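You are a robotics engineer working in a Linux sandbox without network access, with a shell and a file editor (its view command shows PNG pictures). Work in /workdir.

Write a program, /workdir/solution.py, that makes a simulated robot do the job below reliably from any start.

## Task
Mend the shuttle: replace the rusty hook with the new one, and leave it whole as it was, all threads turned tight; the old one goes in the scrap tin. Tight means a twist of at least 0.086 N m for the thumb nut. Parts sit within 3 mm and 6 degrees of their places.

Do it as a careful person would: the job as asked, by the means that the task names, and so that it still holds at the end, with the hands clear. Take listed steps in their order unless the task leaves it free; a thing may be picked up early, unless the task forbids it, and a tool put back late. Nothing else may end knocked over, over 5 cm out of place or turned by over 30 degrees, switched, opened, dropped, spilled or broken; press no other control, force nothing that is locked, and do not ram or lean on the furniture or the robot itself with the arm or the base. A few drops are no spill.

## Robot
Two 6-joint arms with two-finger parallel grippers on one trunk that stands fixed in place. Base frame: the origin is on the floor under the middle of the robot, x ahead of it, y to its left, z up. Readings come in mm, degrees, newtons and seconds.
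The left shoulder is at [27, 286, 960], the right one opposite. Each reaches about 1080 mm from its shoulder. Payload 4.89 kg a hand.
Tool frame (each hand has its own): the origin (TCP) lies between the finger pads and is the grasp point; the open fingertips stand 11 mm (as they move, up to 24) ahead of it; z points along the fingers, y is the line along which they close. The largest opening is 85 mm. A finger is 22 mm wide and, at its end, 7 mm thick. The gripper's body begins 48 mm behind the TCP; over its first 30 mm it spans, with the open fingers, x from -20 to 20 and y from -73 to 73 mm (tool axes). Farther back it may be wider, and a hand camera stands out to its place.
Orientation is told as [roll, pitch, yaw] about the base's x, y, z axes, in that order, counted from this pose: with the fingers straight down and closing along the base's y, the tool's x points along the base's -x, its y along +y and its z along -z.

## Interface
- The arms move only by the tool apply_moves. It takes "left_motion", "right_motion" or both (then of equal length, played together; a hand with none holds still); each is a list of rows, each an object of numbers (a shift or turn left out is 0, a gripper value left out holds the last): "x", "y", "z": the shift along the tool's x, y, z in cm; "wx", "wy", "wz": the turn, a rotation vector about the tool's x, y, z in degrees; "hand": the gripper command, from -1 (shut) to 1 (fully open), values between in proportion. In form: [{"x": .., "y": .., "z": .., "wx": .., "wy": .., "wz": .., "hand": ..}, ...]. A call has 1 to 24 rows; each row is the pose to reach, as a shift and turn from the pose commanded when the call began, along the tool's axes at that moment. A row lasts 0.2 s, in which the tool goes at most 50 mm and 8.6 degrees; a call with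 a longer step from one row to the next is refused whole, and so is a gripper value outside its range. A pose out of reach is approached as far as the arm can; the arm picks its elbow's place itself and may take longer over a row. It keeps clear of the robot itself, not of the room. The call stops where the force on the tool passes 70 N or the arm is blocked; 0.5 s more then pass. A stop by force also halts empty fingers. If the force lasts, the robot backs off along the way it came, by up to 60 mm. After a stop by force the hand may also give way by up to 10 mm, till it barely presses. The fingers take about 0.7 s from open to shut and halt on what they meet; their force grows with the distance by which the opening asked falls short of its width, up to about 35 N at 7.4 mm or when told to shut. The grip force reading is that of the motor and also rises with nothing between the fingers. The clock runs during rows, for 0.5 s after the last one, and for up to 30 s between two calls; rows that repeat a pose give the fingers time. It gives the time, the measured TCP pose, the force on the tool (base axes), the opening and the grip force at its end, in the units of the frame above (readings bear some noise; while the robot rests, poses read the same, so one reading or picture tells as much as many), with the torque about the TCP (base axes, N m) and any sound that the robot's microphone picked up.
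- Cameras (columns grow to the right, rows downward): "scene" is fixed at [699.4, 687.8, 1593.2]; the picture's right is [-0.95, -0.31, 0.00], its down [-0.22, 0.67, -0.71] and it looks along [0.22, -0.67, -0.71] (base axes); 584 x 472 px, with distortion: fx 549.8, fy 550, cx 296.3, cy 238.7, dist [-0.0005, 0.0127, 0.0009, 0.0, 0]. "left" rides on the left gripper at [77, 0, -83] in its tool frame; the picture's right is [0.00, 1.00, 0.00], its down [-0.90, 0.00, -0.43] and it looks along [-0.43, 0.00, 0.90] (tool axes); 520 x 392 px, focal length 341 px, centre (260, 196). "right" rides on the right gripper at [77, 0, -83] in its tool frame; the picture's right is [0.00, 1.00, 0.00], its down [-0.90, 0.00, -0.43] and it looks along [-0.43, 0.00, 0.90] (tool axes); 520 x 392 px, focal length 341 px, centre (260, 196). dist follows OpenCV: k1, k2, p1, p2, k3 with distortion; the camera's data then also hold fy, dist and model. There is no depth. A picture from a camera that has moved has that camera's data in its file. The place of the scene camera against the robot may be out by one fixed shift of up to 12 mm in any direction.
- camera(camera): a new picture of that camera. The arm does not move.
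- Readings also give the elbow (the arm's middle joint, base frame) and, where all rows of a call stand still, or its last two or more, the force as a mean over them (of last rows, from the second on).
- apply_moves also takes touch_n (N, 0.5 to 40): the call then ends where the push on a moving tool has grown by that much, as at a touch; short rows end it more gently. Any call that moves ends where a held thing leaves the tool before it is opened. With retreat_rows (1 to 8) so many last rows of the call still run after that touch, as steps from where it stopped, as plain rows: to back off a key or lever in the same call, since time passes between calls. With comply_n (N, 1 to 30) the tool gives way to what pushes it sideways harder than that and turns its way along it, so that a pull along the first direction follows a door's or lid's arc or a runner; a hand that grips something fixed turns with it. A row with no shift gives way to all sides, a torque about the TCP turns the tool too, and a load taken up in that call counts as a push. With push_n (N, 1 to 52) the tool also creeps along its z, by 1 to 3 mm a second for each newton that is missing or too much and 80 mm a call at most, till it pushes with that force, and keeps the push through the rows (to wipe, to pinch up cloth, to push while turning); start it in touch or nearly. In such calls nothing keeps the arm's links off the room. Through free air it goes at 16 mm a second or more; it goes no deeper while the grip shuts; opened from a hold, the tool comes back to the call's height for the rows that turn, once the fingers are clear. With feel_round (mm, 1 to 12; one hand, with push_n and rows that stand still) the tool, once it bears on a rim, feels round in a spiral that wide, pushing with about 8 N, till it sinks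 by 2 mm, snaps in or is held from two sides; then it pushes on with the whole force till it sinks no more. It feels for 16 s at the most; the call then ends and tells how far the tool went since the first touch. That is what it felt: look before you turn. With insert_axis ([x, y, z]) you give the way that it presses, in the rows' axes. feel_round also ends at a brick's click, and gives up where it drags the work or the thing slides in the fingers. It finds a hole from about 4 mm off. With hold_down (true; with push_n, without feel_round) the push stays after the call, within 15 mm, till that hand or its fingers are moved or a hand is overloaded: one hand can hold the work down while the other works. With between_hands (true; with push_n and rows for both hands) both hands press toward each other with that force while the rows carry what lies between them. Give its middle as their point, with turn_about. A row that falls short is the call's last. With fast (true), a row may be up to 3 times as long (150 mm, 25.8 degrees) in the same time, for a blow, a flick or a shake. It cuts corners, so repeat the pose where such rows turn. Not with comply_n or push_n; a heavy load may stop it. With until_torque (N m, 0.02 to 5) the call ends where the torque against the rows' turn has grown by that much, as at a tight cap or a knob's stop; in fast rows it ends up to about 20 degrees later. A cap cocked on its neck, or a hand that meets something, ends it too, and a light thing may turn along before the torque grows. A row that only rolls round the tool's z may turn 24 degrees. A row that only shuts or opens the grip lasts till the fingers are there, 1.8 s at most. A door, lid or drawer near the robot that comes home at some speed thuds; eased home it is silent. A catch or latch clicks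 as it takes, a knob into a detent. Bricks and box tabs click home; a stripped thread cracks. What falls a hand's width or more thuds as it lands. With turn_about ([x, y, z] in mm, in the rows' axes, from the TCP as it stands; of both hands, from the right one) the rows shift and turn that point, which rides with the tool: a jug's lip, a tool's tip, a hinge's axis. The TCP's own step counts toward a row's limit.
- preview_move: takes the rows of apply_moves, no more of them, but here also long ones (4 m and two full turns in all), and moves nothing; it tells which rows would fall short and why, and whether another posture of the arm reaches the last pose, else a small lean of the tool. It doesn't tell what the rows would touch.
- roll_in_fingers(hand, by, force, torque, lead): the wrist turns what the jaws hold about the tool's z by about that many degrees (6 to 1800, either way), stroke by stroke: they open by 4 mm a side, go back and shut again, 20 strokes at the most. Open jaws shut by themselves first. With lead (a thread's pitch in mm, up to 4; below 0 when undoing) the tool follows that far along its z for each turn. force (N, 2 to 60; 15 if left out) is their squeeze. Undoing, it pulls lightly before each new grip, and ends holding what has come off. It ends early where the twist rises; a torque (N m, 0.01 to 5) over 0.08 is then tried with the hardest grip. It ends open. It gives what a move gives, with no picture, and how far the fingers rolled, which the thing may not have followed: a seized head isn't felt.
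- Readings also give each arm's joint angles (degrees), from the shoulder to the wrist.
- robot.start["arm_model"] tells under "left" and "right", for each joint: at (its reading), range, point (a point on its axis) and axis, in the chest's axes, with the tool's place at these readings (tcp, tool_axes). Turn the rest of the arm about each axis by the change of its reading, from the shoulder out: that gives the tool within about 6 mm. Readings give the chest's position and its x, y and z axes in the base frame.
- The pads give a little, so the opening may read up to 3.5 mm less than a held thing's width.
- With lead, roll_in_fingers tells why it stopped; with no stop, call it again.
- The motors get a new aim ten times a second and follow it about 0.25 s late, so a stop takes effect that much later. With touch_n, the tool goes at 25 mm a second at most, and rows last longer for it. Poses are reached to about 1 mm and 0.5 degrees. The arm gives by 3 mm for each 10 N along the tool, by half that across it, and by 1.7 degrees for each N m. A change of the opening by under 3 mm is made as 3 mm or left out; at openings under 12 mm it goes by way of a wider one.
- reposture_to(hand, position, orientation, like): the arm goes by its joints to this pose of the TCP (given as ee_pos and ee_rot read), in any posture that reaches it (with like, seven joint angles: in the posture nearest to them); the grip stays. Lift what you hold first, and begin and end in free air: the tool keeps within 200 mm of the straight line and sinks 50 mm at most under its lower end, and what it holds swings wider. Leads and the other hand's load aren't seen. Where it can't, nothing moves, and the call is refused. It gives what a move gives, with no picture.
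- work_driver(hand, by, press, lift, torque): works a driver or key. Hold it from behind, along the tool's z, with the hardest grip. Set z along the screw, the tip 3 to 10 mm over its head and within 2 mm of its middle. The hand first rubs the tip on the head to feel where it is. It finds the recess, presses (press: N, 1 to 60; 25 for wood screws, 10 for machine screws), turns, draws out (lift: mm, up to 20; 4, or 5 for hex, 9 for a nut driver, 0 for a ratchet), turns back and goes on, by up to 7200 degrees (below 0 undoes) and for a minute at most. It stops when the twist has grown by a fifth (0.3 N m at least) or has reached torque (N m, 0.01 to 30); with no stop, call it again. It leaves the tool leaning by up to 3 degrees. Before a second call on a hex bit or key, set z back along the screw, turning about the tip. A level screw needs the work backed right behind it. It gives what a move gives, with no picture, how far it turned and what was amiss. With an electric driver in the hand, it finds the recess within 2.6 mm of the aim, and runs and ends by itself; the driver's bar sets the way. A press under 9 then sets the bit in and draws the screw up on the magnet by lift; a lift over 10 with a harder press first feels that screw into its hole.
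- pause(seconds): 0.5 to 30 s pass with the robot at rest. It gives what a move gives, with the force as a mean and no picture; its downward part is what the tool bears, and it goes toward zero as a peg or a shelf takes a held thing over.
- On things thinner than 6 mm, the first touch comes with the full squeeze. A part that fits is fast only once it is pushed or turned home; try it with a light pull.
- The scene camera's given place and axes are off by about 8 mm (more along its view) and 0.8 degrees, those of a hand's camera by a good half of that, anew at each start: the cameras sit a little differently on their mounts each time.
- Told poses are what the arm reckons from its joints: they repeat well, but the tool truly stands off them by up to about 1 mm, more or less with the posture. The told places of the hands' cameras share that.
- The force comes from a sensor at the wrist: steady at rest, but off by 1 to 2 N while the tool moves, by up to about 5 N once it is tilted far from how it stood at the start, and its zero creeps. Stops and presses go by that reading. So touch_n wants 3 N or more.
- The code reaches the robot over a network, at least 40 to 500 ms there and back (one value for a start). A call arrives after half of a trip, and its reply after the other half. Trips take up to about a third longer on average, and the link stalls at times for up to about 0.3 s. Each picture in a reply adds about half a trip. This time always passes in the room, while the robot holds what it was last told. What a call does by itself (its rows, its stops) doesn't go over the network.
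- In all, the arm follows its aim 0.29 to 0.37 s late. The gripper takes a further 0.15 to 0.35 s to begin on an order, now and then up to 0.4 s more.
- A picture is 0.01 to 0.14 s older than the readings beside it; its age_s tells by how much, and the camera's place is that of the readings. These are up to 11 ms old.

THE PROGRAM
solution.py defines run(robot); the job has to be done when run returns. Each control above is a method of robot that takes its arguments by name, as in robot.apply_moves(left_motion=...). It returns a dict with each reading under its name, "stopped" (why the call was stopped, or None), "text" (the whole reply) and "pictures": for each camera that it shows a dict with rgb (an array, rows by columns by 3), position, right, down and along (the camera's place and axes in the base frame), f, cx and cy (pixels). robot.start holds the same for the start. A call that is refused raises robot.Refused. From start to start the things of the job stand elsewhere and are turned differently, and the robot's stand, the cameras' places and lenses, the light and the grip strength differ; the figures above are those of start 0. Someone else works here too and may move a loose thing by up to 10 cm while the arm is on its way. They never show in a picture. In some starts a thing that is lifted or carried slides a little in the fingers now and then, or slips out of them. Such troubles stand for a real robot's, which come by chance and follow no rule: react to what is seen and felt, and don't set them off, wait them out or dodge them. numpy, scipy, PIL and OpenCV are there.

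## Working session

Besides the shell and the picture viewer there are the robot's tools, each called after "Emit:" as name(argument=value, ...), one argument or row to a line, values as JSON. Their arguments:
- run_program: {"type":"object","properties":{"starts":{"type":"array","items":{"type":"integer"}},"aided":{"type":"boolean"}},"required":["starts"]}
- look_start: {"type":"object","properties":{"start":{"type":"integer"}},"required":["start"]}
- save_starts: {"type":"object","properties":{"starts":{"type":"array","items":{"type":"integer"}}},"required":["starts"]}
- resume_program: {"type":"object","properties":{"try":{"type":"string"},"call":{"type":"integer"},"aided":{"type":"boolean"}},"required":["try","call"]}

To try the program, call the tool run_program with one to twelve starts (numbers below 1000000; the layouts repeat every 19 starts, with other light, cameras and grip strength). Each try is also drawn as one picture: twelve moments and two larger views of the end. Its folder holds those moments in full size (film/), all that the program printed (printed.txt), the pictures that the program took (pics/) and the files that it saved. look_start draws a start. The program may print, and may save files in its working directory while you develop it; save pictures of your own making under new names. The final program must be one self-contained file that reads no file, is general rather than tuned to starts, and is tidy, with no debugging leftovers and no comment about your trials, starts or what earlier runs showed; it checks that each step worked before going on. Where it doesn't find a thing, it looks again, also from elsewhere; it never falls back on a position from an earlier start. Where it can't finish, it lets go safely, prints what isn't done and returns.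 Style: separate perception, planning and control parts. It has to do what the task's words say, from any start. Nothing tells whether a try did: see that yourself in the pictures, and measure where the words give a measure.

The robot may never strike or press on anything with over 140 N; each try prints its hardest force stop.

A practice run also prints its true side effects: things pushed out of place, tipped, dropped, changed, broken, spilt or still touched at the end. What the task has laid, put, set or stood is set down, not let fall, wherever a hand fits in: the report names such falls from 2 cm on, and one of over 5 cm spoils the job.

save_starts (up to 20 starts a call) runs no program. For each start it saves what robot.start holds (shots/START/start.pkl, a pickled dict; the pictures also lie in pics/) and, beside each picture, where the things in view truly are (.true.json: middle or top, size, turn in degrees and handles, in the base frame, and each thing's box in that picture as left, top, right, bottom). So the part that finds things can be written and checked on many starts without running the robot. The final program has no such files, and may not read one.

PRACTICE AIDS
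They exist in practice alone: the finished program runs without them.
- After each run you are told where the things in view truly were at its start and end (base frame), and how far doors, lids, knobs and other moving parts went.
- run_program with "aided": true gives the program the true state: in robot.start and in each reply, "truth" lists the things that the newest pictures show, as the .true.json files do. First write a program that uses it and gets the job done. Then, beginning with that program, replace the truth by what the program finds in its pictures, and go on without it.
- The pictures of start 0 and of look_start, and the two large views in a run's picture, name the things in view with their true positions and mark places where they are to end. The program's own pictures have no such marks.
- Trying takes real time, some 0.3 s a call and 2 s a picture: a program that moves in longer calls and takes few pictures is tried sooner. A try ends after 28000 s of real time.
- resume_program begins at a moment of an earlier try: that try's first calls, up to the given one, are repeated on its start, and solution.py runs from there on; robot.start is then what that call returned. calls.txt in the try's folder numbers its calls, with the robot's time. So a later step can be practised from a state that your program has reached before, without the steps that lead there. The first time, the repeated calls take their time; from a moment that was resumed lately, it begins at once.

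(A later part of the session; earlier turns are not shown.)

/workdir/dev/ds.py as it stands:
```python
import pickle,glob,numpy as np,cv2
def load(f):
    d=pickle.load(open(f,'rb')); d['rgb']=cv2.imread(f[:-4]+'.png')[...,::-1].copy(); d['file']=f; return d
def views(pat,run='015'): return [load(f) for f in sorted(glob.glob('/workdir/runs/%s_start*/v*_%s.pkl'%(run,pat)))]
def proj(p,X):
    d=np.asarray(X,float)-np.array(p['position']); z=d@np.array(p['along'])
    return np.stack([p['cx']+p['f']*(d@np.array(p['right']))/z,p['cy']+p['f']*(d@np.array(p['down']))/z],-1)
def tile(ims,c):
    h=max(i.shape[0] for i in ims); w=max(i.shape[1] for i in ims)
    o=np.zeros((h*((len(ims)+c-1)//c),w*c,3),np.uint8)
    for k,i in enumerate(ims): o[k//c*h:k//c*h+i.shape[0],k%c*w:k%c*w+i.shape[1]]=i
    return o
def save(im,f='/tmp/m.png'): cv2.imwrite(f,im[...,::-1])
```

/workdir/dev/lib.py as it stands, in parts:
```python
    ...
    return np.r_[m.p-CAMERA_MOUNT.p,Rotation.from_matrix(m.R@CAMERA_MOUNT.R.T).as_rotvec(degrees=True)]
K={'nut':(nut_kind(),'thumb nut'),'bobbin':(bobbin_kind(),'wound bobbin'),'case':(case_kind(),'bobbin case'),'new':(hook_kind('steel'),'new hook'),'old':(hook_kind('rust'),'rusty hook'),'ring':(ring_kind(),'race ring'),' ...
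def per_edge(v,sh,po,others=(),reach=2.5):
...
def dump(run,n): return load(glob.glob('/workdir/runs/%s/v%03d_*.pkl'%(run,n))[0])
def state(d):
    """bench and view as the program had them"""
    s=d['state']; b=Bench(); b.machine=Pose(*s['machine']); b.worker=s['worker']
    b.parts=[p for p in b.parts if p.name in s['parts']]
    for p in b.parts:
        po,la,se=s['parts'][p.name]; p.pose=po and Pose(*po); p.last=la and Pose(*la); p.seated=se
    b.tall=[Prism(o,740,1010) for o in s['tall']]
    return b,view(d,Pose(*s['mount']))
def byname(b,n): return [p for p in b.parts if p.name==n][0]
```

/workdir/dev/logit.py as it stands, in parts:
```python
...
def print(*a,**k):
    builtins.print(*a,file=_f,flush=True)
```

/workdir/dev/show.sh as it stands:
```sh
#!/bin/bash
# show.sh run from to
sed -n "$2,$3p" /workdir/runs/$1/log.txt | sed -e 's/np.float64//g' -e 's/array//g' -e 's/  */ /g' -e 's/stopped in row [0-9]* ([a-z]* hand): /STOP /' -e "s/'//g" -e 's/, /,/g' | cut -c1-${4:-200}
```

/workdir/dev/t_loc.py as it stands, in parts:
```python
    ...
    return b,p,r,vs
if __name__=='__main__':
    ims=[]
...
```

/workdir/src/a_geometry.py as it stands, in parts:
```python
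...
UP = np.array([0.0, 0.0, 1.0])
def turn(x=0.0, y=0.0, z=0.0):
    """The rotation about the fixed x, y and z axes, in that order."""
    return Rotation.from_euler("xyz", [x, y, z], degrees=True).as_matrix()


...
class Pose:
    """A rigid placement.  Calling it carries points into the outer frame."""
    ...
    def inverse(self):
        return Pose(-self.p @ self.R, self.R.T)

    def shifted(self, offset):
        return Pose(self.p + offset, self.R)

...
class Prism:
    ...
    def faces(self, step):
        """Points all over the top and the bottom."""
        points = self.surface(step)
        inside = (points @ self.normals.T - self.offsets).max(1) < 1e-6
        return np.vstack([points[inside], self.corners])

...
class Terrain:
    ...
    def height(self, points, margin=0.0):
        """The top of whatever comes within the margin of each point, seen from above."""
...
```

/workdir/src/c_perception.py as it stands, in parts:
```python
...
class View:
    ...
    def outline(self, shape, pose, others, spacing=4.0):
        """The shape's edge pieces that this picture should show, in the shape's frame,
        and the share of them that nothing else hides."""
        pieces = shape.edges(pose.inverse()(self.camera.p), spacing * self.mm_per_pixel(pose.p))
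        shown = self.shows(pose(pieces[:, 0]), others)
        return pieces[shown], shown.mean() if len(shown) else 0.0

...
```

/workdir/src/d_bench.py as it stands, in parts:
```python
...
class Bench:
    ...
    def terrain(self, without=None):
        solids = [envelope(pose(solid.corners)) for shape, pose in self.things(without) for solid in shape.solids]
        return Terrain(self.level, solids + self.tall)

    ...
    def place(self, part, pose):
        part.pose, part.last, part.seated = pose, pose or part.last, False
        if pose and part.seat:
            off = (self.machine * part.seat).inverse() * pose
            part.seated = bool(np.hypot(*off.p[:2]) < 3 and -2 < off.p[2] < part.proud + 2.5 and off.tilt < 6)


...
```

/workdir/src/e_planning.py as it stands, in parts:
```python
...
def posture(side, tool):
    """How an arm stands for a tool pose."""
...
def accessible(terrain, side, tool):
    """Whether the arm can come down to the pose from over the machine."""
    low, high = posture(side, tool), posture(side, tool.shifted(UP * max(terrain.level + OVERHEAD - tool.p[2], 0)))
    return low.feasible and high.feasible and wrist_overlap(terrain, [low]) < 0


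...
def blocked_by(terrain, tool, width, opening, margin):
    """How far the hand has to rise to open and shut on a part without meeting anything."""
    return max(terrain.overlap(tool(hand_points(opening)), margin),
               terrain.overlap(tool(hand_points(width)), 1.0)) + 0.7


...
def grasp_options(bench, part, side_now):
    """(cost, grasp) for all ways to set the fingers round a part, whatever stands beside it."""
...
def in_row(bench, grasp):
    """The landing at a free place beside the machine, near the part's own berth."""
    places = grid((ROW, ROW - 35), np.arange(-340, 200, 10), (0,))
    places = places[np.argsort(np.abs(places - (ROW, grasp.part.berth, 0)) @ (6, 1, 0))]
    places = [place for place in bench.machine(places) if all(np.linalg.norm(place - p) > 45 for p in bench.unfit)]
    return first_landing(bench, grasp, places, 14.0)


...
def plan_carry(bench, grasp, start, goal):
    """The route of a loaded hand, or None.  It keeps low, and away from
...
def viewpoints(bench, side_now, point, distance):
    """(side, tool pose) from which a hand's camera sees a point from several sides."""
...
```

```bash
cd /workdir; for s in 14 18 12; do echo "== $s"; grep -n 'new hook' runs/021_start$s/log.txt | sed -e 's/np.float64//g' -e 's/array//g' -e 's/  */ /g'| cut -c1-230 | head -24; done
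```

```text
== 14
30: leads new hook [821.3 50.7 747.3] y-0.1 t0 0.71; [815.1 55.4 747.3] y179.9 t180 0.68 | true [822.0, 51.0, 747.0] y54 t0 (0.2s)
31: leads new hook [821.4 50.4 747.3] y-0.1 t0 0.79; [821.4 50.4 747.3] y-0.1 t0 0.79 | true [822.0, 51.0, 747.0] y54 t0 (0.2s)
32: leads new hook [819.7 51. 747.3] y-0.1 t0 0.75; [813.2 47.5 747.3] y179.9 t180 0.72 | true [822.0, 51.0, 747.0] y54 t0 (0.2s)
372: leads new hook [821.1 50.8 746.9] y-0.1 t0 0.73; [814.6 55.5 746.9] y179.9 t180 0.71 | true [822.0, 51.0, 747.0] y54 t0 (0.3s)
375: leads new hook [822.3 50.3 746.9] y-0.1 t0 0.81; [822.3 50.3 746.9] y-0.1 t0 0.81 | true [822.0, 51.0, 747.0] y54 t0 (0.2s)
380: leads new hook [819.1 51.7 746.9] y-0.1 t0 0.70; [813.1 48.2 746.9] y179.9 t180 0.68 | true [822.0, 51.0, 747.0] y54 t0 (0.2s)
383: leads new hook [815.2 44.2 746.9] y179.9 t180 0.73; [820.8 52.3 746.9] y-0.1 t0 0.71 | true [822.0, 51.0, 747.0] y54 t0 (0.2s)
386: leads new hook [820.6 51.5 746.9] y-0.1 t0 0.84; [820.6 51.5 746.9] y-0.1 t0 0.84 | true [822.0, 51.0, 747.0] y54 t0 (0.3s)
391: leads new hook [814.1 58.5 746.9] y179.9 t180 0.74; [821.8 50. 746.9] y-0.1 t0 0.69 | true [822.0, 51.0, 747.0] y54 t0 (0.2s)
392:!! Failure ("the new hook isn't to be seen",)
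== 18
30: leads new hook [965. 119.9 746.8] y-179.9 t180 0.71; [975.2 116.9 746.8] y0.1 t0 0.64 | true [976.0, 117.0, 747.0] y-159 t0 (0.1s)
31: leads new hook [966.7 117.6 746.8] y-179.9 t180 0.71; [975.4 117.1 746.8] y0.1 t0 0.65 | true [976.0, 117.0, 747.0] y-159 t0 (0.2s)
32: leads new hook [ 746.6 -297.3 861.8] y-179.9 t180 0.30; [ 523.4 -416.5 746.8] y-179.9 t180 0.25 | true [976.0, 117.0, 747.0] y-159 t0 (0.2s)
419: leads new hook [975.5 117.6 746.6] y-179.9 t0 0.68; [967.4 119.4 746.6] y0.1 t180 0.67 | true [976.0, 117.0, 747.0] y-159 t0 (0.2s)
422: leads new hook [966.2 118.2 746.6] y0.1 t180 0.71; [974.9 117.3 746.6] y-179.9 t0 0.68 | true [976.0, 117.0, 747.0] y-159 t0 (0.2s)
426: leads new hook [634.3 108.5 761.6] y-179.9 t0 0.34; [ 745.6 -292.9 861.6] y0.1 t180 0.31 | true [976.0, 117.0, 747.0] y-159 t0 (0.3s)
430: leads new hook [512.4 33.8 746.6] y0.1 t180 0.34; [640.2 111.2 761.6] y-179.9 t0 0.28 | true [976.0, 117.0, 747.0] y-159 t0 (0.4s)
435: leads new hook [633.2 117.3 761.6] y-179.9 t0 0.24; [632.9 73.3 758.6] y-179.9 t0 0.16 | true [976.0, 117.0, 747.0] y-159 t0 (0.2s)
436: locate new hook [640.4 124.4 740.9] y18.3 t114 0.18 (6.5s)
441: leads new hook [639.9 125.4 761.6] y-179.9 t0 0.25; [639.8 82. 758.6] y-179.9 t0 0.20 | true [976.0, 117.0, 747.0] y-159 t0 (0.4s)
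442: locate new hook [740.2 -53.3 743.3] y0.2 t152 0.22 (8.6s)
447: leads new hook [ 651.5 -156.3 754.6] y0.1 t180 0.34; [ 559.2 -311.6 746.6] y0.1 t180 0.24 | true [976.0, 117.0, 747.0] y-159 t0 (0.3s)
450: leads new hook [ 649.3 -147.6 754.6] y0.1 t180 0.60; [ 649.2 -148.2 754.6] y0.1 t180 0.59 | true [976.0, 117.0, 747.0] y-159 t0 (0.2s)
451: locate new hook [ 653.9 -144.2 736.5] y-1.1 t148 0.69 (4.0s)
452:== new hook in_seat
457: plan_grasp new hook None (0.6s)
458:!! Failure ('no hand can get at the new hook',)
459:>> LOST new hook no hand can get at the new hook
== 12
30: leads new hook [767.1 90. 747.2] y0.0 t0 0.72; [761.9 94. 747.2] y-180.0 t180 0.66 | true [765.0, 90.0, 747.0] y-45 t0 (0.2s)
31: leads new hook [766.7 90.5 747.2] y0.0 t0 0.78; [766.7 90.5 747.2] y0.0 t0 0.78 | true [765.0, 90.0, 747.0] y-45 t0 (0.2s)
32: leads new hook [760.5 86.1 747.2] y-180.0 t180 0.75; [766.4 91.2 747.2] y0.0 t0 0.74 | true [765.0, 90.0, 747.0] y-45 t0 (0.2s)
483: leads new hook [766.9 91.4 747.9] y0.0 t0 0.71; [761.7 95.1 747.9] y-180.0 t180 0.64 | true [765.0, 91.0, 747.0] y-45 t0 (0.2s)
486: leads new hook [766.9 91. 747.9] y0.0 t0 0.79; [766.9 91. 747.9] y0.0 t0 0.79 | true [765.0, 91.0, 747.0] y-45 t0 (0.2s)
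490: leads new hook [766.7 90.9 747.9] y0.0 t0 0.79; [760.9 85.9 747.9] y-180.0 t180 0.78 | true [765.0, 91.0, 747.0] y-45 t0 (0.2s)
493: leads new hook [851.9 -38. 858. ] y-180.0 t180 0.27; [ 978.8 -706.3 747.9] y-180.0 t180 0.23 | true [765.0, 91.0, 747.0] y-45 t0 (0.2s)
496: leads new hook [768.4 83.9 747.9] y-180.0 t180 0.84; [765.3 91.5 747.9] y0.0 t0 0.76 | true [765.0, 91.0, 747.0] y-45 t0 (0.2s)
499: leads new hook [765.7 90.6 747.9] y0.0 t0 0.83; [768.6 85.6 747.9] y-180.0 t180 0.69 | true [765.0, 91.0, 747.0] y-45 t0 (0.2s)
500: locate new hook [765.6 90.8 747.9] y0.0 t0 0.79 (0.4s)
501:== new hook in_seat
502: plan_grasp new hook ('right', ([765.6, 90.8, 770.1]), ([ 0., -0., 54.]), 35.8) (0.2s)
507: confirm new hook [765.5 91.3 747.9] y0.0 t0 sc 0.80 | true [765.0, 91.0, 747.0] y-45 t0 (0.0s)
508: plan_grasp new hook ('right', ([765.5, 91.3, 770.1]), ([-0., -0., 54.]), 35.8) (0.2s)
514:>> DROP new hook at [ 0. 115. 61.]
523: leads new hook [745.7 65.3 747.9] y27.1 t0 0.79; [747. 60.5 747.9] y-152.9 t180 0.61 | true [746.0, 65.0, 747.0] y-25 t0 (0.3s)
528: leads new hook [746.3 64.9 747.9] y27.1 t0 0.85; [744.5 64.9 747.9] y-152.9 t180 0.67 | true [746.0, 65.0, 747.0] y-25 t0 (0.3s)
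529: locate new hook [746. 65. 747.9] y27.1 t0 0.82 (0.4s)
530:>> LANDED new hook (([ 1., 115., 7.]), 0) found True [746. 65. 747.9] y27.1 t0 views 81 82
531: plan_grasp new hook ('right', ([746. , 65. , 770.1]), ([ 0., -0., 81.]), 35.8) (0.1s)
537: confirm new hook [745.7 65.3 747.9] y27.1 t0 sc 0.75 | true [746.0, 65.0, 747.0] y-25 t0 (0.0s)
538: plan_grasp new hook ('right', ([745.7, 65.3, 770.1]), ([ 0., -0., 81.]), 35.8) (0.1s)
545: measure_hold new hook [ 0.1 -0. 22.4] -> [ 0.2 0. 22.5] world [744.3 -50. 877.7] y35.7 t0 | true [744.0, -50.0, 877.0] y-16 t0 (0.0s)
557: confirm new hook [745.7 -50.4 842. ] y36.0 t0 sc 0.38 | true [745.0, -50.0, 841.0] y-16 t0 (0.0s)
```

```bash
cd /workdir; dev/show.sh 021_start14 360 395 170; grep -c . runs/021_start14/log.txt; cat > /tmp/t.py <<'E'
exec(open('/workdir/dev/lib.py').read())
import glob
for run,n in (('021_start14',54),('021_start12',77),('021_start18',59)):
    d=dump(run,n); b,v=state(d); p=b.new_hook
    print(run,b.machine.p,b.worker,b.machine.inverse()(p.pose.p if p.pose else p.last.p),[ (t.outline.min(0),t.outline.max(0)) for t in b.tall])
    last=np.r_[p.last.p[:2], b.terrain(p).height(p.last.p[None], 12.0) + p.kind.height / 2]; print(last)
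    for s,t in viewpoints(b,'right',last,80): print(s,t.p,posture(s,t).angles)
E
python /tmp/t.py
```

```text
 c243 964 r [680.5,192.9,773.3] [0.0,0.2,89.8] w22.9 F[-0.9,0.2,1.5] T0.01 {touch_n: 4} 
 c244 965 r [680.5,192.9,773.3] [0.0,0.2,89.8] w34.7 F[-0.5,0.3,0.7] T0.01 
 c245 967 r [680.0,192.5,808.2] [0.0,0.2,89.8] w34.7 F[-0.3,0.6,-0.2] T-0.01 
 v054 set_down c246
 confirm rusty hook [680.4 193.3 751.3] y-0.1 t0 sc 0.69 | true [681.0,193.0,751.0] y0 t0 (0.1s)
>> DONE rusty hook
 c247 971 r [680.0,191.8,907.5] [0.0,0.2,89.8] w34.7 F[-0.3,0.2,0.1] T-0.01 
 c248 975 r [501.4,-381.6,1086.2] [0.4,0.0,0.3] w34.7 F[-0.3,0.8,0.5] T0.00 
 c249 978 r [501.4,-381.5,1086.2] [0.3,0.0,0.3] w85.1 F[-0.3,0.6,0.6] T0.00 
 c250 979 r [499.8,-380.0,1090.2] [-0.1,-0.2,-0.2] w85.1 F[-0.3,0.1,0.0] T-0.01 {touch_n: 6} 
 c251 981 l [619.2,249.7,1079.5] [0.1,0.0,-0.2] w85.1 F[-0.2,0.5,0.0] T0.00 
 v055 search c252
 leads new hook [821.1 50.8 746.9] y-0.1 t0 0.73; [814.6 55.5 746.9] y179.9 t180 0.71 | true [822.0,51.0,747.0] y54 t0 (0.3s)
 c253 984 l [700.9,150.5,1080.9] [-0.1,-14.9,0.0] w85.1 F[0.2,0.3,0.5] T0.02 
 v056 search c254
 leads new hook [822.3 50.3 746.9] y-0.1 t0 0.81; [822.3 50.3 746.9] y-0.1 t0 0.81 | true [822.0,51.0,747.0] y54 t0 (0.2s)
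 c255 988 l [498.3,379.1,1089.9] [0.0,-0.1,0.4] w85.1 F[0.4,-0.7,0.3] T0.01 
 c256 990 l [500.4,380.1,1089.7] [0.1,0.0,-0.1] w85.1 F[0.0,-0.8,-0.1] T-0.01 {touch_n: 6} 
 c257 993 r [599.8,-119.3,1080.3] [0.1,0.1,0.2] w85.1 F[0.0,-0.1,0.5] T0.00 
 v057 search c258
 leads new hook [819.1 51.7 746.9] y-0.1 t0 0.70; [813.1 48.2 746.9] y179.9 t180 0.68 | true [822.0,51.0,747.0] y54 t0 (0.2s)
 c259 996 r [639.7,-300.7,1080.0] [0.2,0.0,0.1] w85.1 F[-0.2,0.5,0.4] T0.00 
 v058 search c260
 leads new hook [815.2 44.2 746.9] y179.9 t180 0.73; [820.8 52.3 746.9] y-0.1 t0 0.71 | true [822.0,51.0,747.0] y54 t0 (0.2s)
 c261 1000 r [701.0,0.5,1079.2] [-0.3,-14.9,-0.1] w85.1 F[0.1,0.5,0.1] T-0.04 
 v059 search c262
 leads new hook [820.6 51.5 746.9] y-0.1 t0 0.84; [820.6 51.5 746.9] y-0.1 t0 0.84 | true [822.0,51.0,747.0] y54 t0 (0.3s)
 c263 1004 r [499.7,-380.7,1088.6] [-0.1,-0.1,0.2] w85.1 F[0.1,0.7,0.1] T0.00 
 c264 1006 r [500.3,-379.4,1090.5] [0.2,0.1,-0.2] w85.1 F[-0.2,0.1,0.3] T0.00 {touch_n: 6} 
 c265 1008 l [560.0,400.1,1080.0] [0.1,0.0,-0.1] w85.1 F[-0.3,-0.2,0.9] T0.00 
 v060 search c266
 leads new hook [814.1 58.5 746.9] y179.9 t180 0.74; [821.8 50. 746.9] y-0.1 t0 0.69 | true [822.0,51.0,747.0] y54 t0 (0.2s)
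!! Failure ("the new hook isnt to be seen",)
 c267 1010 l [500.3,379.6,1089.7] [-0.1,0.1,-0.1] w85.1 F[0.7,0.4,0.1] T0.01 
END
394
021_start14 [ 694.8  -100.17  739.39] right [126.3  150.86   7.96] [(array([876., 552.]), array([1016.,  680.])), (array([ 896., -200.]), array([1396.,  756.])), (array([1188., -404.]), array([1288., -308.]))]
[821.45  50.39 746.89]
021_start12 [744.98 -50.06 740.44] right [ 21.88 140.49   6.74] [(array([924., 600.]), array([1072.,  700.])), (array([ 984., -192.]), array([1396.,  764.]))]
[766.69  90.46 747.94]
021_start18 [794.01 -49.75 739.12] right [171.32 169.32   7.7 ] [(array([1040., -136.]), array([1396.,  728.])), (array([1288., -460.]), array([1396., -320.]))]
[964.96 119.94 746.62]
```

```bash
cd /workdir; grep -n "brought there" runs/021_start9/log.txt | head -1; n=$(grep -n "brought there" runs/021_start9/log.txt | head -1 | cut -d: -f1); dev/show.sh 021_start9 $((n-14)) $((n+2)) 200; echo; n=$(grep -n "stay where" runs/021_start12/log.txt | head -1 | cut -d: -f1); dev/show.sh 021_start12 $((n-42)) $((n-14)) 200
```

```text
233:!! Mishap ("it can't be brought there",)
 c148 557 r [795.0,-137.3,942.3] [-0.1,0.2,0.0] w85.1 F[-0.1,0.1,-0.4] T0.01 
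 v036 inspect c149
 leads inner thumb nut [ 793.5 -137.9 861.9] y89.3 t0 0.67; [789.2 -68. 864.6] y89.3 t0 0.39 | true [795.0,-138.0,858.0] y90 t0 (0.3s)
 locate inner thumb nut [ 795.4 -137.9 858.1] y89.3 t0 0.70 (0.3s)
>> LANDED inner thumb nut (([ -0.,-38.,118.]),0) found True [ 795.4 -137.9 858.1] y89.3 t0 views 35 36
 plan_grasp inner thumb nut (right,([ 795.4,-137.9,876.9]),([-0.,0.,67.]),29.8) (0.2s)
 c150 561 r [795.4,-138.4,911.7] [0.3,0.0,66.7] w85.1 F[-0.3,0.1,0.3] T0.03 
 c151 563 r [795.3,-138.4,911.9] [0.2,0.0,66.7] w30.1 F[-0.3,0.2,0.0] T0.02 
 v037 approach c152
 track_machine [795. -99.9 740.1] y-0.1 t0[([864.0,-240.0,807.0],-90.0)] (0.2s)
 confirm inner thumb nut [ 795.1 -137.4 857.1] y89.2 t0 sc 0.72 | true [795.0,-138.0,858.0] y90 t0 (0.0s)
 plan_grasp inner thumb nut (right,([ 795.1,-137.4,875.9]),([ 0.,0.,67.]),29.8) (0.2s)
 c153 566 r [795.3,-137.3,875.3] [0.3,0.0,66.7] w30.1 F[-0.5,0.1,0.0] T0.03 {touch_n: 5} 
 c154 597 r [795.5,-137.5,881.0] [-0.1,-0.3,172.7] w17.6 F[-0.1,-0.2,-0.5] T-0.01 {force: 20,by: -1800,lead: -0.8} [fingers rolled: -281.0,strokes: 4,stopped: it has come off its thread and is still h
!! Mishap ("it cant be brought there",)
!! Mishap ("it cant be brought there",)
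!! Mishap ("it cant be brought there",)

 plan_grasp outer thumb nut (right,([745.7,65. ,764.9]),([ -0.,0.,-90.]),29.8) (0.4s)
 c414 1478 r [746.0,64.1,908.6] [0.2,0.0,90.1] w29.6 F[0.3,1.3,-0.5] T0.00 
 c415 1483 r [745.4,65.3,908.8] [0.0,0.1,-82.0] w29.6 F[0.2,0.9,0.3] T0.00 
 c416 1485 r [745.7,64.9,909.1] [0.2,-0.3,-90.0] w29.6 F[0.3,1.2,0.2] T0.01 
 c417 1490 r [745.9,65.0,800.0] [0.0,0.1,-90.0] w29.6 F[0.1,0.9,0.7] T0.03 {touch_n: 6} 
 v091 approach c418
 confirm outer thumb nut [745.8 64. 745.9] y112.6 t0 sc 0.81 | true [746.0,64.0,746.0] y125 t0 (0.0s)
 plan_grasp outer thumb nut (right,([745.8,64. ,764.9]),([ 0.,-0.,90.]),29.8) (0.1s)
 c419 1493 r [745.8,65.0,908.4] [0.0,0.1,-90.0] w29.6 F[0.0,1.4,-0.9] T0.00 
 c420 1498 r [746.0,64.5,908.7] [0.2,0.1,82.3] w29.6 F[-0.1,1.0,-0.1] T0.01 
 c421 1500 r [745.8,64.2,908.5] [-0.1,-0.1,90.2] w29.6 F[0.6,1.0,-0.2] T0.00 
 c422 1506 r [745.9,64.0,799.8] [-0.1,-0.1,90.1] w29.6 F[0.3,1.1,0.7] T0.02 {touch_n: 6} 
 v092 approach c423
 confirm outer thumb nut [745.7 65. 745.9] y112.6 t0 sc 0.68 | true [746.0,64.0,746.0] y125 t0 (0.0s)
 plan_grasp outer thumb nut (right,([745.7,65. ,764.9]),([ -0.,0.,-90.]),29.8) (0.5s)
 c424 1509 r [746.0,64.1,909.0] [-0.1,-0.1,90.1] w29.6 F[0.5,1.1,0.1] T0.00 
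 c425 1514 r [745.9,64.9,908.4] [-0.2,-0.1,-82.2] w29.6 F[-0.7,1.1,0.3] T0.01 
 c426 1516 r [745.7,64.7,908.5] [0.1,0.0,-89.6] w29.6 F[0.0,0.9,0.3] T0.01 
 c427 1521 r [746.0,65.3,800.7] [0.2,0.0,-90.1] w29.6 F[-0.2,1.2,0.4] T0.03 {touch_n: 6} 
 v093 approach c428
 confirm outer thumb nut [746. 64.2 745.9] y112.6 t0 sc 0.81 | true [746.0,64.0,746.0] y125 t0 (0.0s)
 plan_grasp outer thumb nut (right,([746. ,64.2,764.9]),([ 0.,-0.,90.]),29.8) (0.1s)
 c429 1524 r [745.3,64.8,908.4] [0.1,0.0,-90.1] w29.6 F[0.1,0.8,0.0] T0.00 
 c430 1530 r [746.2,64.7,908.5] [0.0,-0.2,82.4] w29.6 F[0.1,1.6,0.5] T0.02 
 c431 1531 r [745.5,64.2,908.7] [-0.2,0.3,90.0] w29.6 F[0.2,1.4,0.3] T0.02 
 c432 1536 r [746.0,64.4,800.0] [0.0,-0.1,90.0] w29.6 F[0.8,0.9,0.5] T0.02 {touch_n: 6} 
 v094 approach c433
 confirm outer thumb nut [746. 64.8 745.9] y112.6 t0 sc 0.72 | true [746.0,64.0,746.0] y125 t0 (0.0s)
 plan_grasp outer thumb nut (right,([746. ,64.8,764.9]),([ -0.,0.,-90.]),29.8) (0.5s)
```

```bash
cd /workdir; cat > dev/t_why.py <<'E'
exec(open('/workdir/dev/lib.py').read())
import collections
def why(b,p,target=in_row):
    terrain=b.terrain(p); c=collections.Counter(); rises=[]
    for cost,g in sorted(grasp_options(b,p,'right'),key=lambda o:o[0]):
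        if not accessible(terrain,g.side,g.tool): c['inaccessible']+=1; continue
        rise=max(blocked_by(terrain,g.tool,g.width,g.opening,3.0),0); rises.append(rise)
        if rise>0.4*p.kind.faces[0].depth: c['blocked']+=1; continue
        tool=g.tool.shifted(UP*rise); g=replace(g,tool=tool,hold=tool.inverse()*g.tool*g.hold)
        if c['landing']+c['route']+c['ok']>6: c['more']+=1; continue
        l=in_row(b,g)
        if not l: c['landing']+=1; continue
        c['ok' if plan_carry(b,g,tool,l.tool) else 'route']+=1
    return dict(c),np.round(sorted(rises)[:3],1)
def setpose(b,p,xyz,tilt,yaw):
    b.place(p,Pose(xyz,turn(x=tilt,z=yaw)))
if __name__=='__main__':
    for run,n,name in (('021_start9',42,'outer thumb nut'),('021_start11',22,'bobbin case'),('021_start12',15,'cover'),('021_start18',113,'cover'),('021_start18',94,'bobbin'),('021_start13',84,'outer thumb nut'),('021_start8',66,'new hook')):
        fs=sorted(glob.glob('/workdir/runs/%s/v*.pkl'%run)); d=dump(run,min(n,len(fs)))
        print(run,n,d['tag'],{k:(v[0] and Pose(*d['state']['machine']).inverse()(v[0][0]).round().tolist()) for k,v in d['state']['parts'].items()})
E
python dev/t_why.py; for s in 9 11 12 18 13 8; do echo == $s; grep -B3 "no hand can" runs/021_start$s/log.txt | grep -v '^      c' | sed -e 's/np.float64//g' -e 's/array//g' -e 's/  */ /g'| cut -c1-200; done
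```

```text
021_start9 42 look_at_shuttle {'cover': [-153.0, -211.0, 20.0], 'bobbin case': [-153.0, 170.0, 8.0], 'outer thumb nut': [-2.0, 97.0, 7.0], 'race ring': [0.0, -0.0, 103.0], 'rusty hook': [0.0, 0.0, 101.0], 'new hook': [120.0, 149.0, 7.0], 'scrap tin': [4.0, 229.0, 11.0]}
021_start11 22 look_at_shuttle {'cover': [-152.0, -210.0, 20.0], 'bobbin case': [9.0, 206.0, 7.0], 'bobbin': [-0.0, 0.0, 115.0], 'inner thumb nut': [-0.0, -38.0, 113.0], 'outer thumb nut': [-0.0, 38.0, 113.0], 'race ring': [-0.0, 0.0, 103.0], 'rusty hook': [-0.0, 0.0, 101.0], 'new hook': [93.0, 133.0, 7.0], 'scrap tin': [-19.0, 281.0, 11.0]}
021_start12 15 look_at_shuttle {'cover': [-122.0, -46.0, 29.0], 'bobbin case': [0.0, 0.0, 116.0], 'bobbin': [0.0, 0.0, 115.0], 'inner thumb nut': [0.0, -38.0, 113.0], 'outer thumb nut': [0.0, 38.0, 113.0], 'race ring': [0.0, 0.0, 103.0], 'rusty hook': [0.0, 0.0, 101.0], 'new hook': [22.0, 140.0, 7.0], 'scrap tin': [-9.0, 367.0, 11.0]}
021_start18 113 inspect {'cover': None, 'inner thumb nut': [0.0, -38.0, 113.0], 'outer thumb nut': [0.0, 38.0, 113.0], 'race ring': [-0.0, 0.0, 103.0], 'rusty hook': [13.0, 204.0, 12.0], 'scrap tin': [18.0, 211.0, 11.0]}
021_start18 94 carry {'cover': [-155.0, -209.0, 20.0], 'bobbin case': [-152.0, 170.0, 8.0], 'bobbin': None, 'inner thumb nut': [0.0, -38.0, 113.0], 'outer thumb nut': [0.0, 38.0, 113.0], 'race ring': [-0.0, 0.0, 103.0], 'rusty hook': [13.0, 204.0, 12.0], 'scrap tin': [18.0, 211.0, 11.0]}
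021_start13 84 inspect {'cover': [-153.0, -212.0, 21.0], 'bobbin case': [-152.0, 171.0, 8.0], 'bobbin': [-153.0, 119.0, 6.0], 'inner thumb nut': [-153.0, 80.0, 6.0], 'outer thumb nut': None, 'rusty hook': [82.0, 348.0, 13.0], 'new hook': [1.0, -0.0, 102.0], 'scrap tin': [80.0, 347.0, 12.0]}
021_start8 66 inspect {'cover': [-153.0, -210.0, 20.0], 'bobbin case': [-153.0, 170.0, 8.0], 'bobbin': [-153.0, 121.0, 6.0], 'inner thumb nut': [-153.0, 80.0, 6.0], 'outer thumb nut': [-153.0, 41.0, 6.0], 'race ring': [-152.0, -90.0, 4.0], 'new hook': [108.0, 133.0, 7.0], 'scrap tin': [88.0, 290.0, 11.0]}
== 9
 v033 look_at_shuttle c130
 track_machine [ 795.2 -100.1 740.1] y0.0 t0[([864.0, -240.0, 807.0], -90.0)] (0.2s)
 plan_grasp bobbin None (0.3s)
!! Failure ('no hand can get at the bobbin',)
>> LOST bobbin no hand can get at the bobbin
--
 v042 look_at_shuttle c181
 track_machine [795.1 -99.9 740.1] y0.0 t0[([864.0, -240.0, 807.0], -90.0)] (0.1s)
 plan_grasp outer thumb nut None (0.2s)
!! Failure ('no hand can get at the outer thumb nut',)
>> LOST outer thumb nut no hand can get at the outer thumb nut
--
 v049 look_at_shuttle c214
 track_machine [ 795.1 -100.1 740.1] y-0.1 t0[([864.0, -240.0, 807.0], -90.0)] (0.1s)
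 plan_grasp rusty hook None (0.9s)
!! Failure ('no hand can get at the rusty hook',)
>> LOST rusty hook no hand can get at the rusty hook
== 11
 v022 look_at_shuttle c81
 track_machine [695.2 -49.6 740.2] y0.1 t0[([764.0, -190.0, 807.0], -90.0)] (0.2s)
 plan_grasp bobbin case None (0.1s)
!! Failure ('no hand can get at the bobbin case',)
>> LOST bobbin case no hand can get at the bobbin case
--
 v049 look_at_shuttle c219
 track_machine [694.9 -49.7 740.2] y0.1 t0[([764.0, -190.0, 807.0], -90.0)] (0.1s)
 plan_grasp race ring None (1.1s)
!! Failure ('no hand can get at the race ring',)
>> LOST race ring no hand can get at the race ring
== 12
 v015 look_at_shuttle c49
 track_machine [745.1 -49.7 739.7] y-0.1 t0[([814.0, -190.0, 807.0], -90.0)] (0.2s)
 plan_grasp cover None (0.1s)
!! Failure ('no hand can get at the cover',)
>> LOST cover no hand can get at the cover
--
 v139 approach c688
>> EXTRA bobbin [757.0, 239.0, 749.0] 90 views 137 139
 plan_grasp bobbin None (0.4s)
!! Failure ('no hand can get at the bobbin',)
>> LOST bobbin no hand can get at the bobbin
== 18
 v067 look_at_shuttle c315
 track_machine [794.2 -49.8 739.1] y-0.0 t0[([864.0, -190.0, 807.0], -90.0)] (0.1s)
 plan_grasp new hook None (0.6s)
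!! Failure ('no hand can get at the new hook',)
>> LOST new hook no hand can get at the new hook
--
 leads bobbin [640.4 122.8 760.1] y22.9 t0 0.45; [519.6 187.2 749.2] y175.5 t90 0.32 | true [795.0, -50.0, 840.0] y24 t0 (1.1s)
 locate bobbin [640.5 118.9 750.9] y22.9 t6 0.51 (6.7s)
 plan_grasp bobbin None (0.4s)
!! Failure ('no hand can get at the bobbin',)
>> LOST bobbin no hand can get at the bobbin
--
 v109 approach c620
>> EXTRA bobbin case [781.0, 56.0, 748.0] 0 views 107 109
 plan_grasp bobbin case None (0.4s)
!! Failure ('no hand can get at the bobbin case',)
>> LOST bobbin case no hand can get at the bobbin case
--
 locate cover [660.6 -51.1 759.1] y-0.0 t0 0.64 (1.7s)
>> LANDED cover (([-132., -0., 21.]), 0) found True [660.6 -51.1 759.1] y-0.0 t0 views 111 112
 plan_grasp cover None (0.1s)
!! Failure ('no hand can get at the cover',)
>> LOST cover no hand can get at the cover
== 13
 leads outer thumb nut [ 637.1 -166.5 746.3] y22.6 t0 0.64; [586.4 -72.9 757.8] y22.6 t0 0.53 | true [592.0, -70.0, 746.0] y112 t0 (0.4s)
 locate outer thumb nut [592.1 -69.6 748.1] y22.7 t5 0.70 (0.3s)
 plan_grasp outer thumb nut None (0.5s)
!! Failure ('no hand can get at the outer thumb nut',)
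>> LOST outer thumb nut no hand can get at the outer thumb nut
== 8
 v055 look_at_shuttle c267
 track_machine [794.1 -49.2 738.8] y0.1 t0[([864.0, -190.0, 807.0], -90.0)] (0.1s)
 plan_grasp rusty hook None (1.0s)
!! Failure ('no hand can get at the rusty hook',)
>> LOST rusty hook no hand can get at the rusty hook
--
 leads new hook [834.2 79.3 746.3] y0.1 t0 0.83; [827.8 77.8 746.3] y-179.9 t180 0.63 | true [832.0, 79.0, 747.0] y72 t0 (0.4s)
 locate new hook [831.8 78.9 738.9] y-179.9 t179 0.80 (0.5s)
 plan_grasp new hook None (0.4s)
!! Failure ('no hand can get at the new hook',)
>> LOST new hook no hand can get at the new hook
--
 v090 approach c465
>> EXTRA inner thumb nut [839.0, 208.0, 746.0] 180 views 88 90
 plan_grasp inner thumb nut None (0.7s)
!! Failure ('no hand can get at the inner thumb nut',)
>> LOST inner thumb nut no hand can get at the inner thumb nut
```

```bash
cd /workdir; cat > /tmp/t.py <<'E'
exec(open('/workdir/dev/t_why.py').read().split("if __name__")[0])
for run,n,name in (('021_start9',42,'outer thumb nut'),('021_start11',22,'bobbin case'),('021_start12',15,'cover'),('021_start11',49,'race ring'),('021_start17',46,'race ring')):
    b,v=state(dump(run,n)); p=byname(b,name); print(run,name,b.machine.p,(b.machine.inverse()*p.pose).p,p.pose.yaw,p.pose.tilt,p.pose.R[:,2],why(b,p))
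E
python /tmp/t.py; cat > /tmp/t2.py <<'E'
exec(open('/workdir/dev/lib.py').read())
ims=[cv2.resize(dump(r,n)['rgb'],None,fx=1.2,fy=1.2) for r,n in (('021_start9',40),('021_start11',21),('021_start12',13),('021_start11',47),('021_start17',44),('021_start3',44))]
save(tile(ims,3))
E
python /tmp/t2.py
```

```text
021_start9 outer thumb nut [795.26 -99.85 740.1 ] [-2.3  96.71  7.02] -82.80411193592822 89.9116997661092 [ 0.12 -0.99  0.  ] ({'inaccessible': 300, 'blocked': 84}, array([8.2, 8.2, 8.2]))
021_start11 bobbin case [695.28 -49.58 740.23] [  8.7  206.22   7.49] 122.1996913161477 179.99995103624886 [-0. -0. -1.] ({'blocked': 58, 'inaccessible': 58}, array([14.9, 14.9, 15.3]))
021_start12 cover [744.93 -49.66 739.68] [-122.43  -45.76   29.02] -153.08441841087316 90.00115939447296 [-0.89 -0.45 -0.  ] ({'blocked': 104, 'inaccessible': 16}, array([40.7, 40.7, 40.7]))
021_start11 race ring [695.11 -49.65 740.22] [-40.66  -1.39 106.76] 3.0140816757962487 10.320022061551013 [0.18 0.   0.98] ({'blocked': 416, 'inaccessible': 48}, array([3.2, 3.2, 3.2]))
021_start17 race ring [744.98 -50.24 739.75] [-31.21  -0.24  98.41] -3.5257812617050144 42.608570847625856 [-0.68  0.    0.74] ({'blocked': 322, 'inaccessible': 38}, array([30.2, 30.2, 30.2]))
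```

View /tmp/m.png

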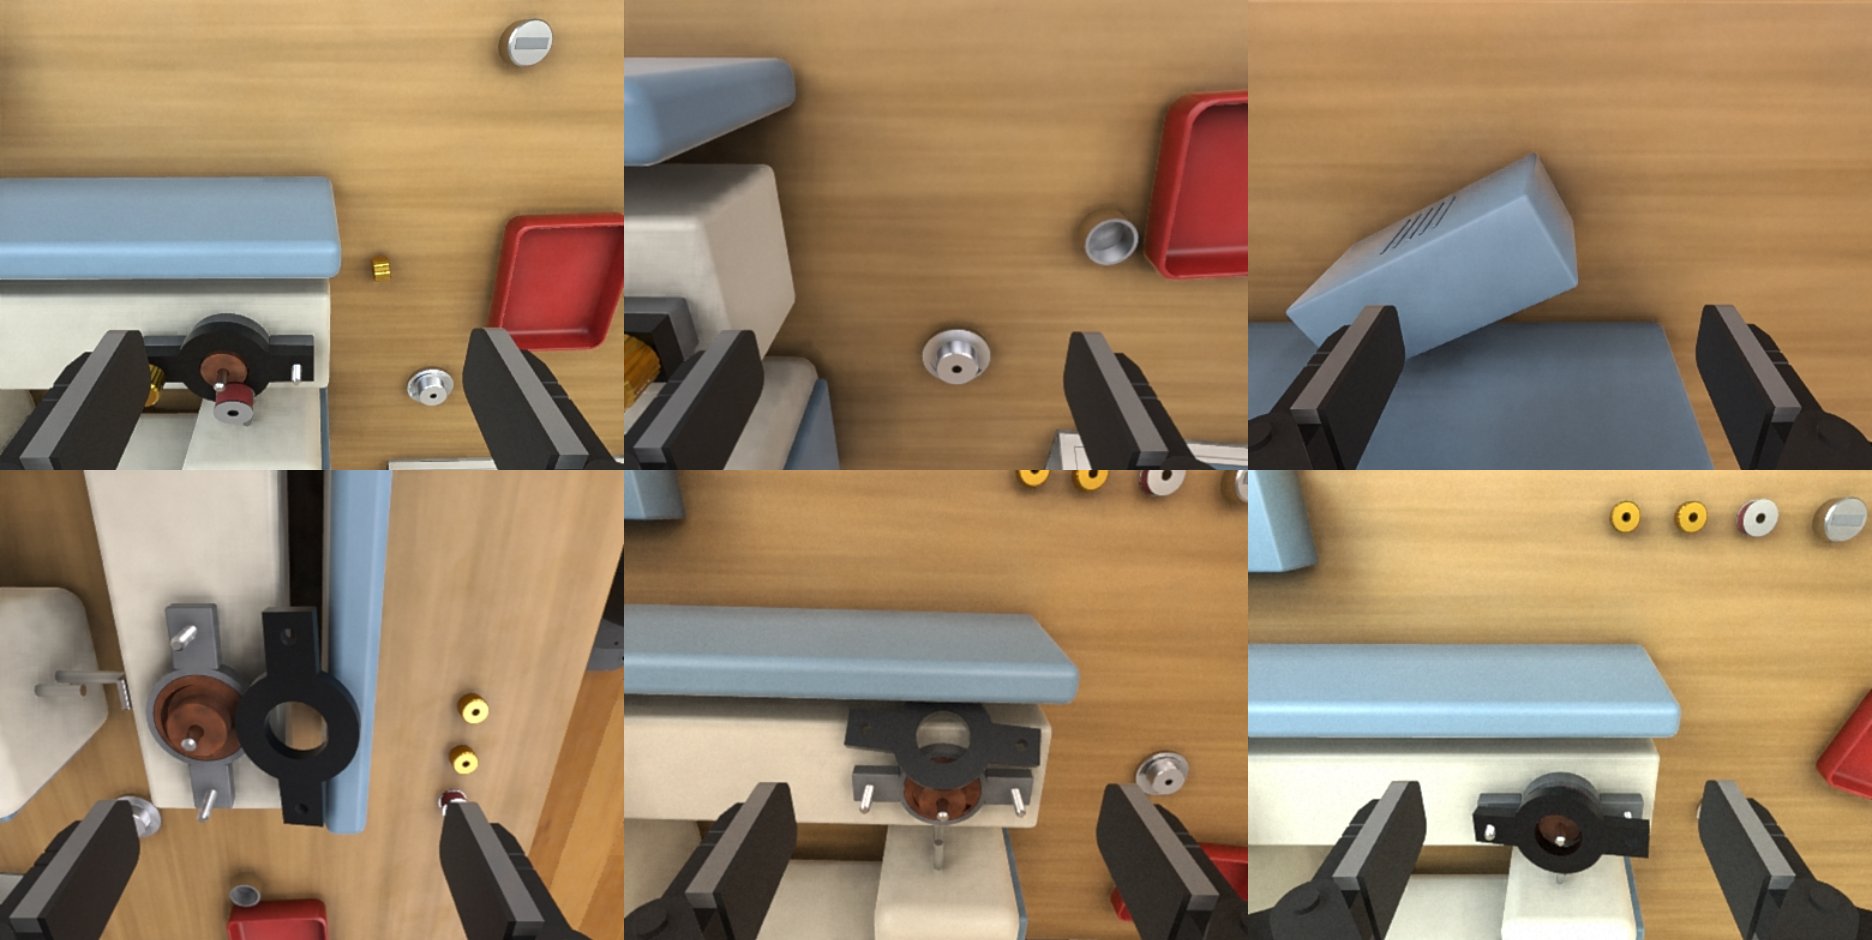

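```bash
cd /workdir; grep -h 'measure_hold' runs/02*/log.txt runs/018*/log.txt | sed -e 's/np.float64//g' -e 's/array//g' | python -c "
import sys,re,collections
import numpy as np
acc=collections.defaultdict(list)
for l in sys.stdin:
    m=re.match(r'\s*measure_hold (.*?) \[(.*?)\] -> (None|\[(.*?)\])',l)
    if not m: continue
    a=np.array(m[2].split(),float)
    acc[m[1].split()[-1]].append(None if m[3]=='None' else round(float(np.array(m[4].split(),float)[2]-a[2]),1))
for k,v in acc.items(): print(k,len(v),'none',sum(x is None for x in v),sorted(x for x in v if x is not None and abs(x)>1.5))
"
for s in 8 18; do echo == $s; grep -n -B4 -A1 "isn't between" runs/021_start$s/log.txt | awk '/DROP/{d=1} /between/{if(!d)print NR": natural at", $0; d=0} /^--/{d=0}' ; done
```

```text
cover 38 none 1 [4.7, 14.6]
bobbin 31 none 0 []
nut 50 none 2 [1.9, 1.9, 2.0, 2.0, 2.4, 2.5, 2.5, 2.6, 2.6, 5.0]
ring 24 none 2 [1.8]
hook 26 none 4 [2.0, 2.7]
case 24 none 0 []
== 8
12: natural at 158:!! Mishap ("it isn't between the fingers",)
40: natural at 327:!! Mishap ("it isn't between the fingers",)
54: natural at 474:!! Mishap ("it isn't between the fingers",)
61: natural at 506:!! Mishap ("it isn't between the fingers",)
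== 18
40: natural at 353:!! Mishap ("it isn't between the fingers",)
```

```bash
cd /workdir; cat > /tmp/t2.py <<'E'
exec(open('/workdir/dev/lib.py').read())
ims=[cv2.resize(dump(r,n)['rgb'],None,fx=1.2,fy=1.2) for r,n in (('021_start16',66),('021_start16',33),('021_start12',61),('021_start12',137),('021_start8',88),('021_start18',107))]
save(tile(ims,3))
E
python /tmp/t2.py
```

```text
(no output)
```

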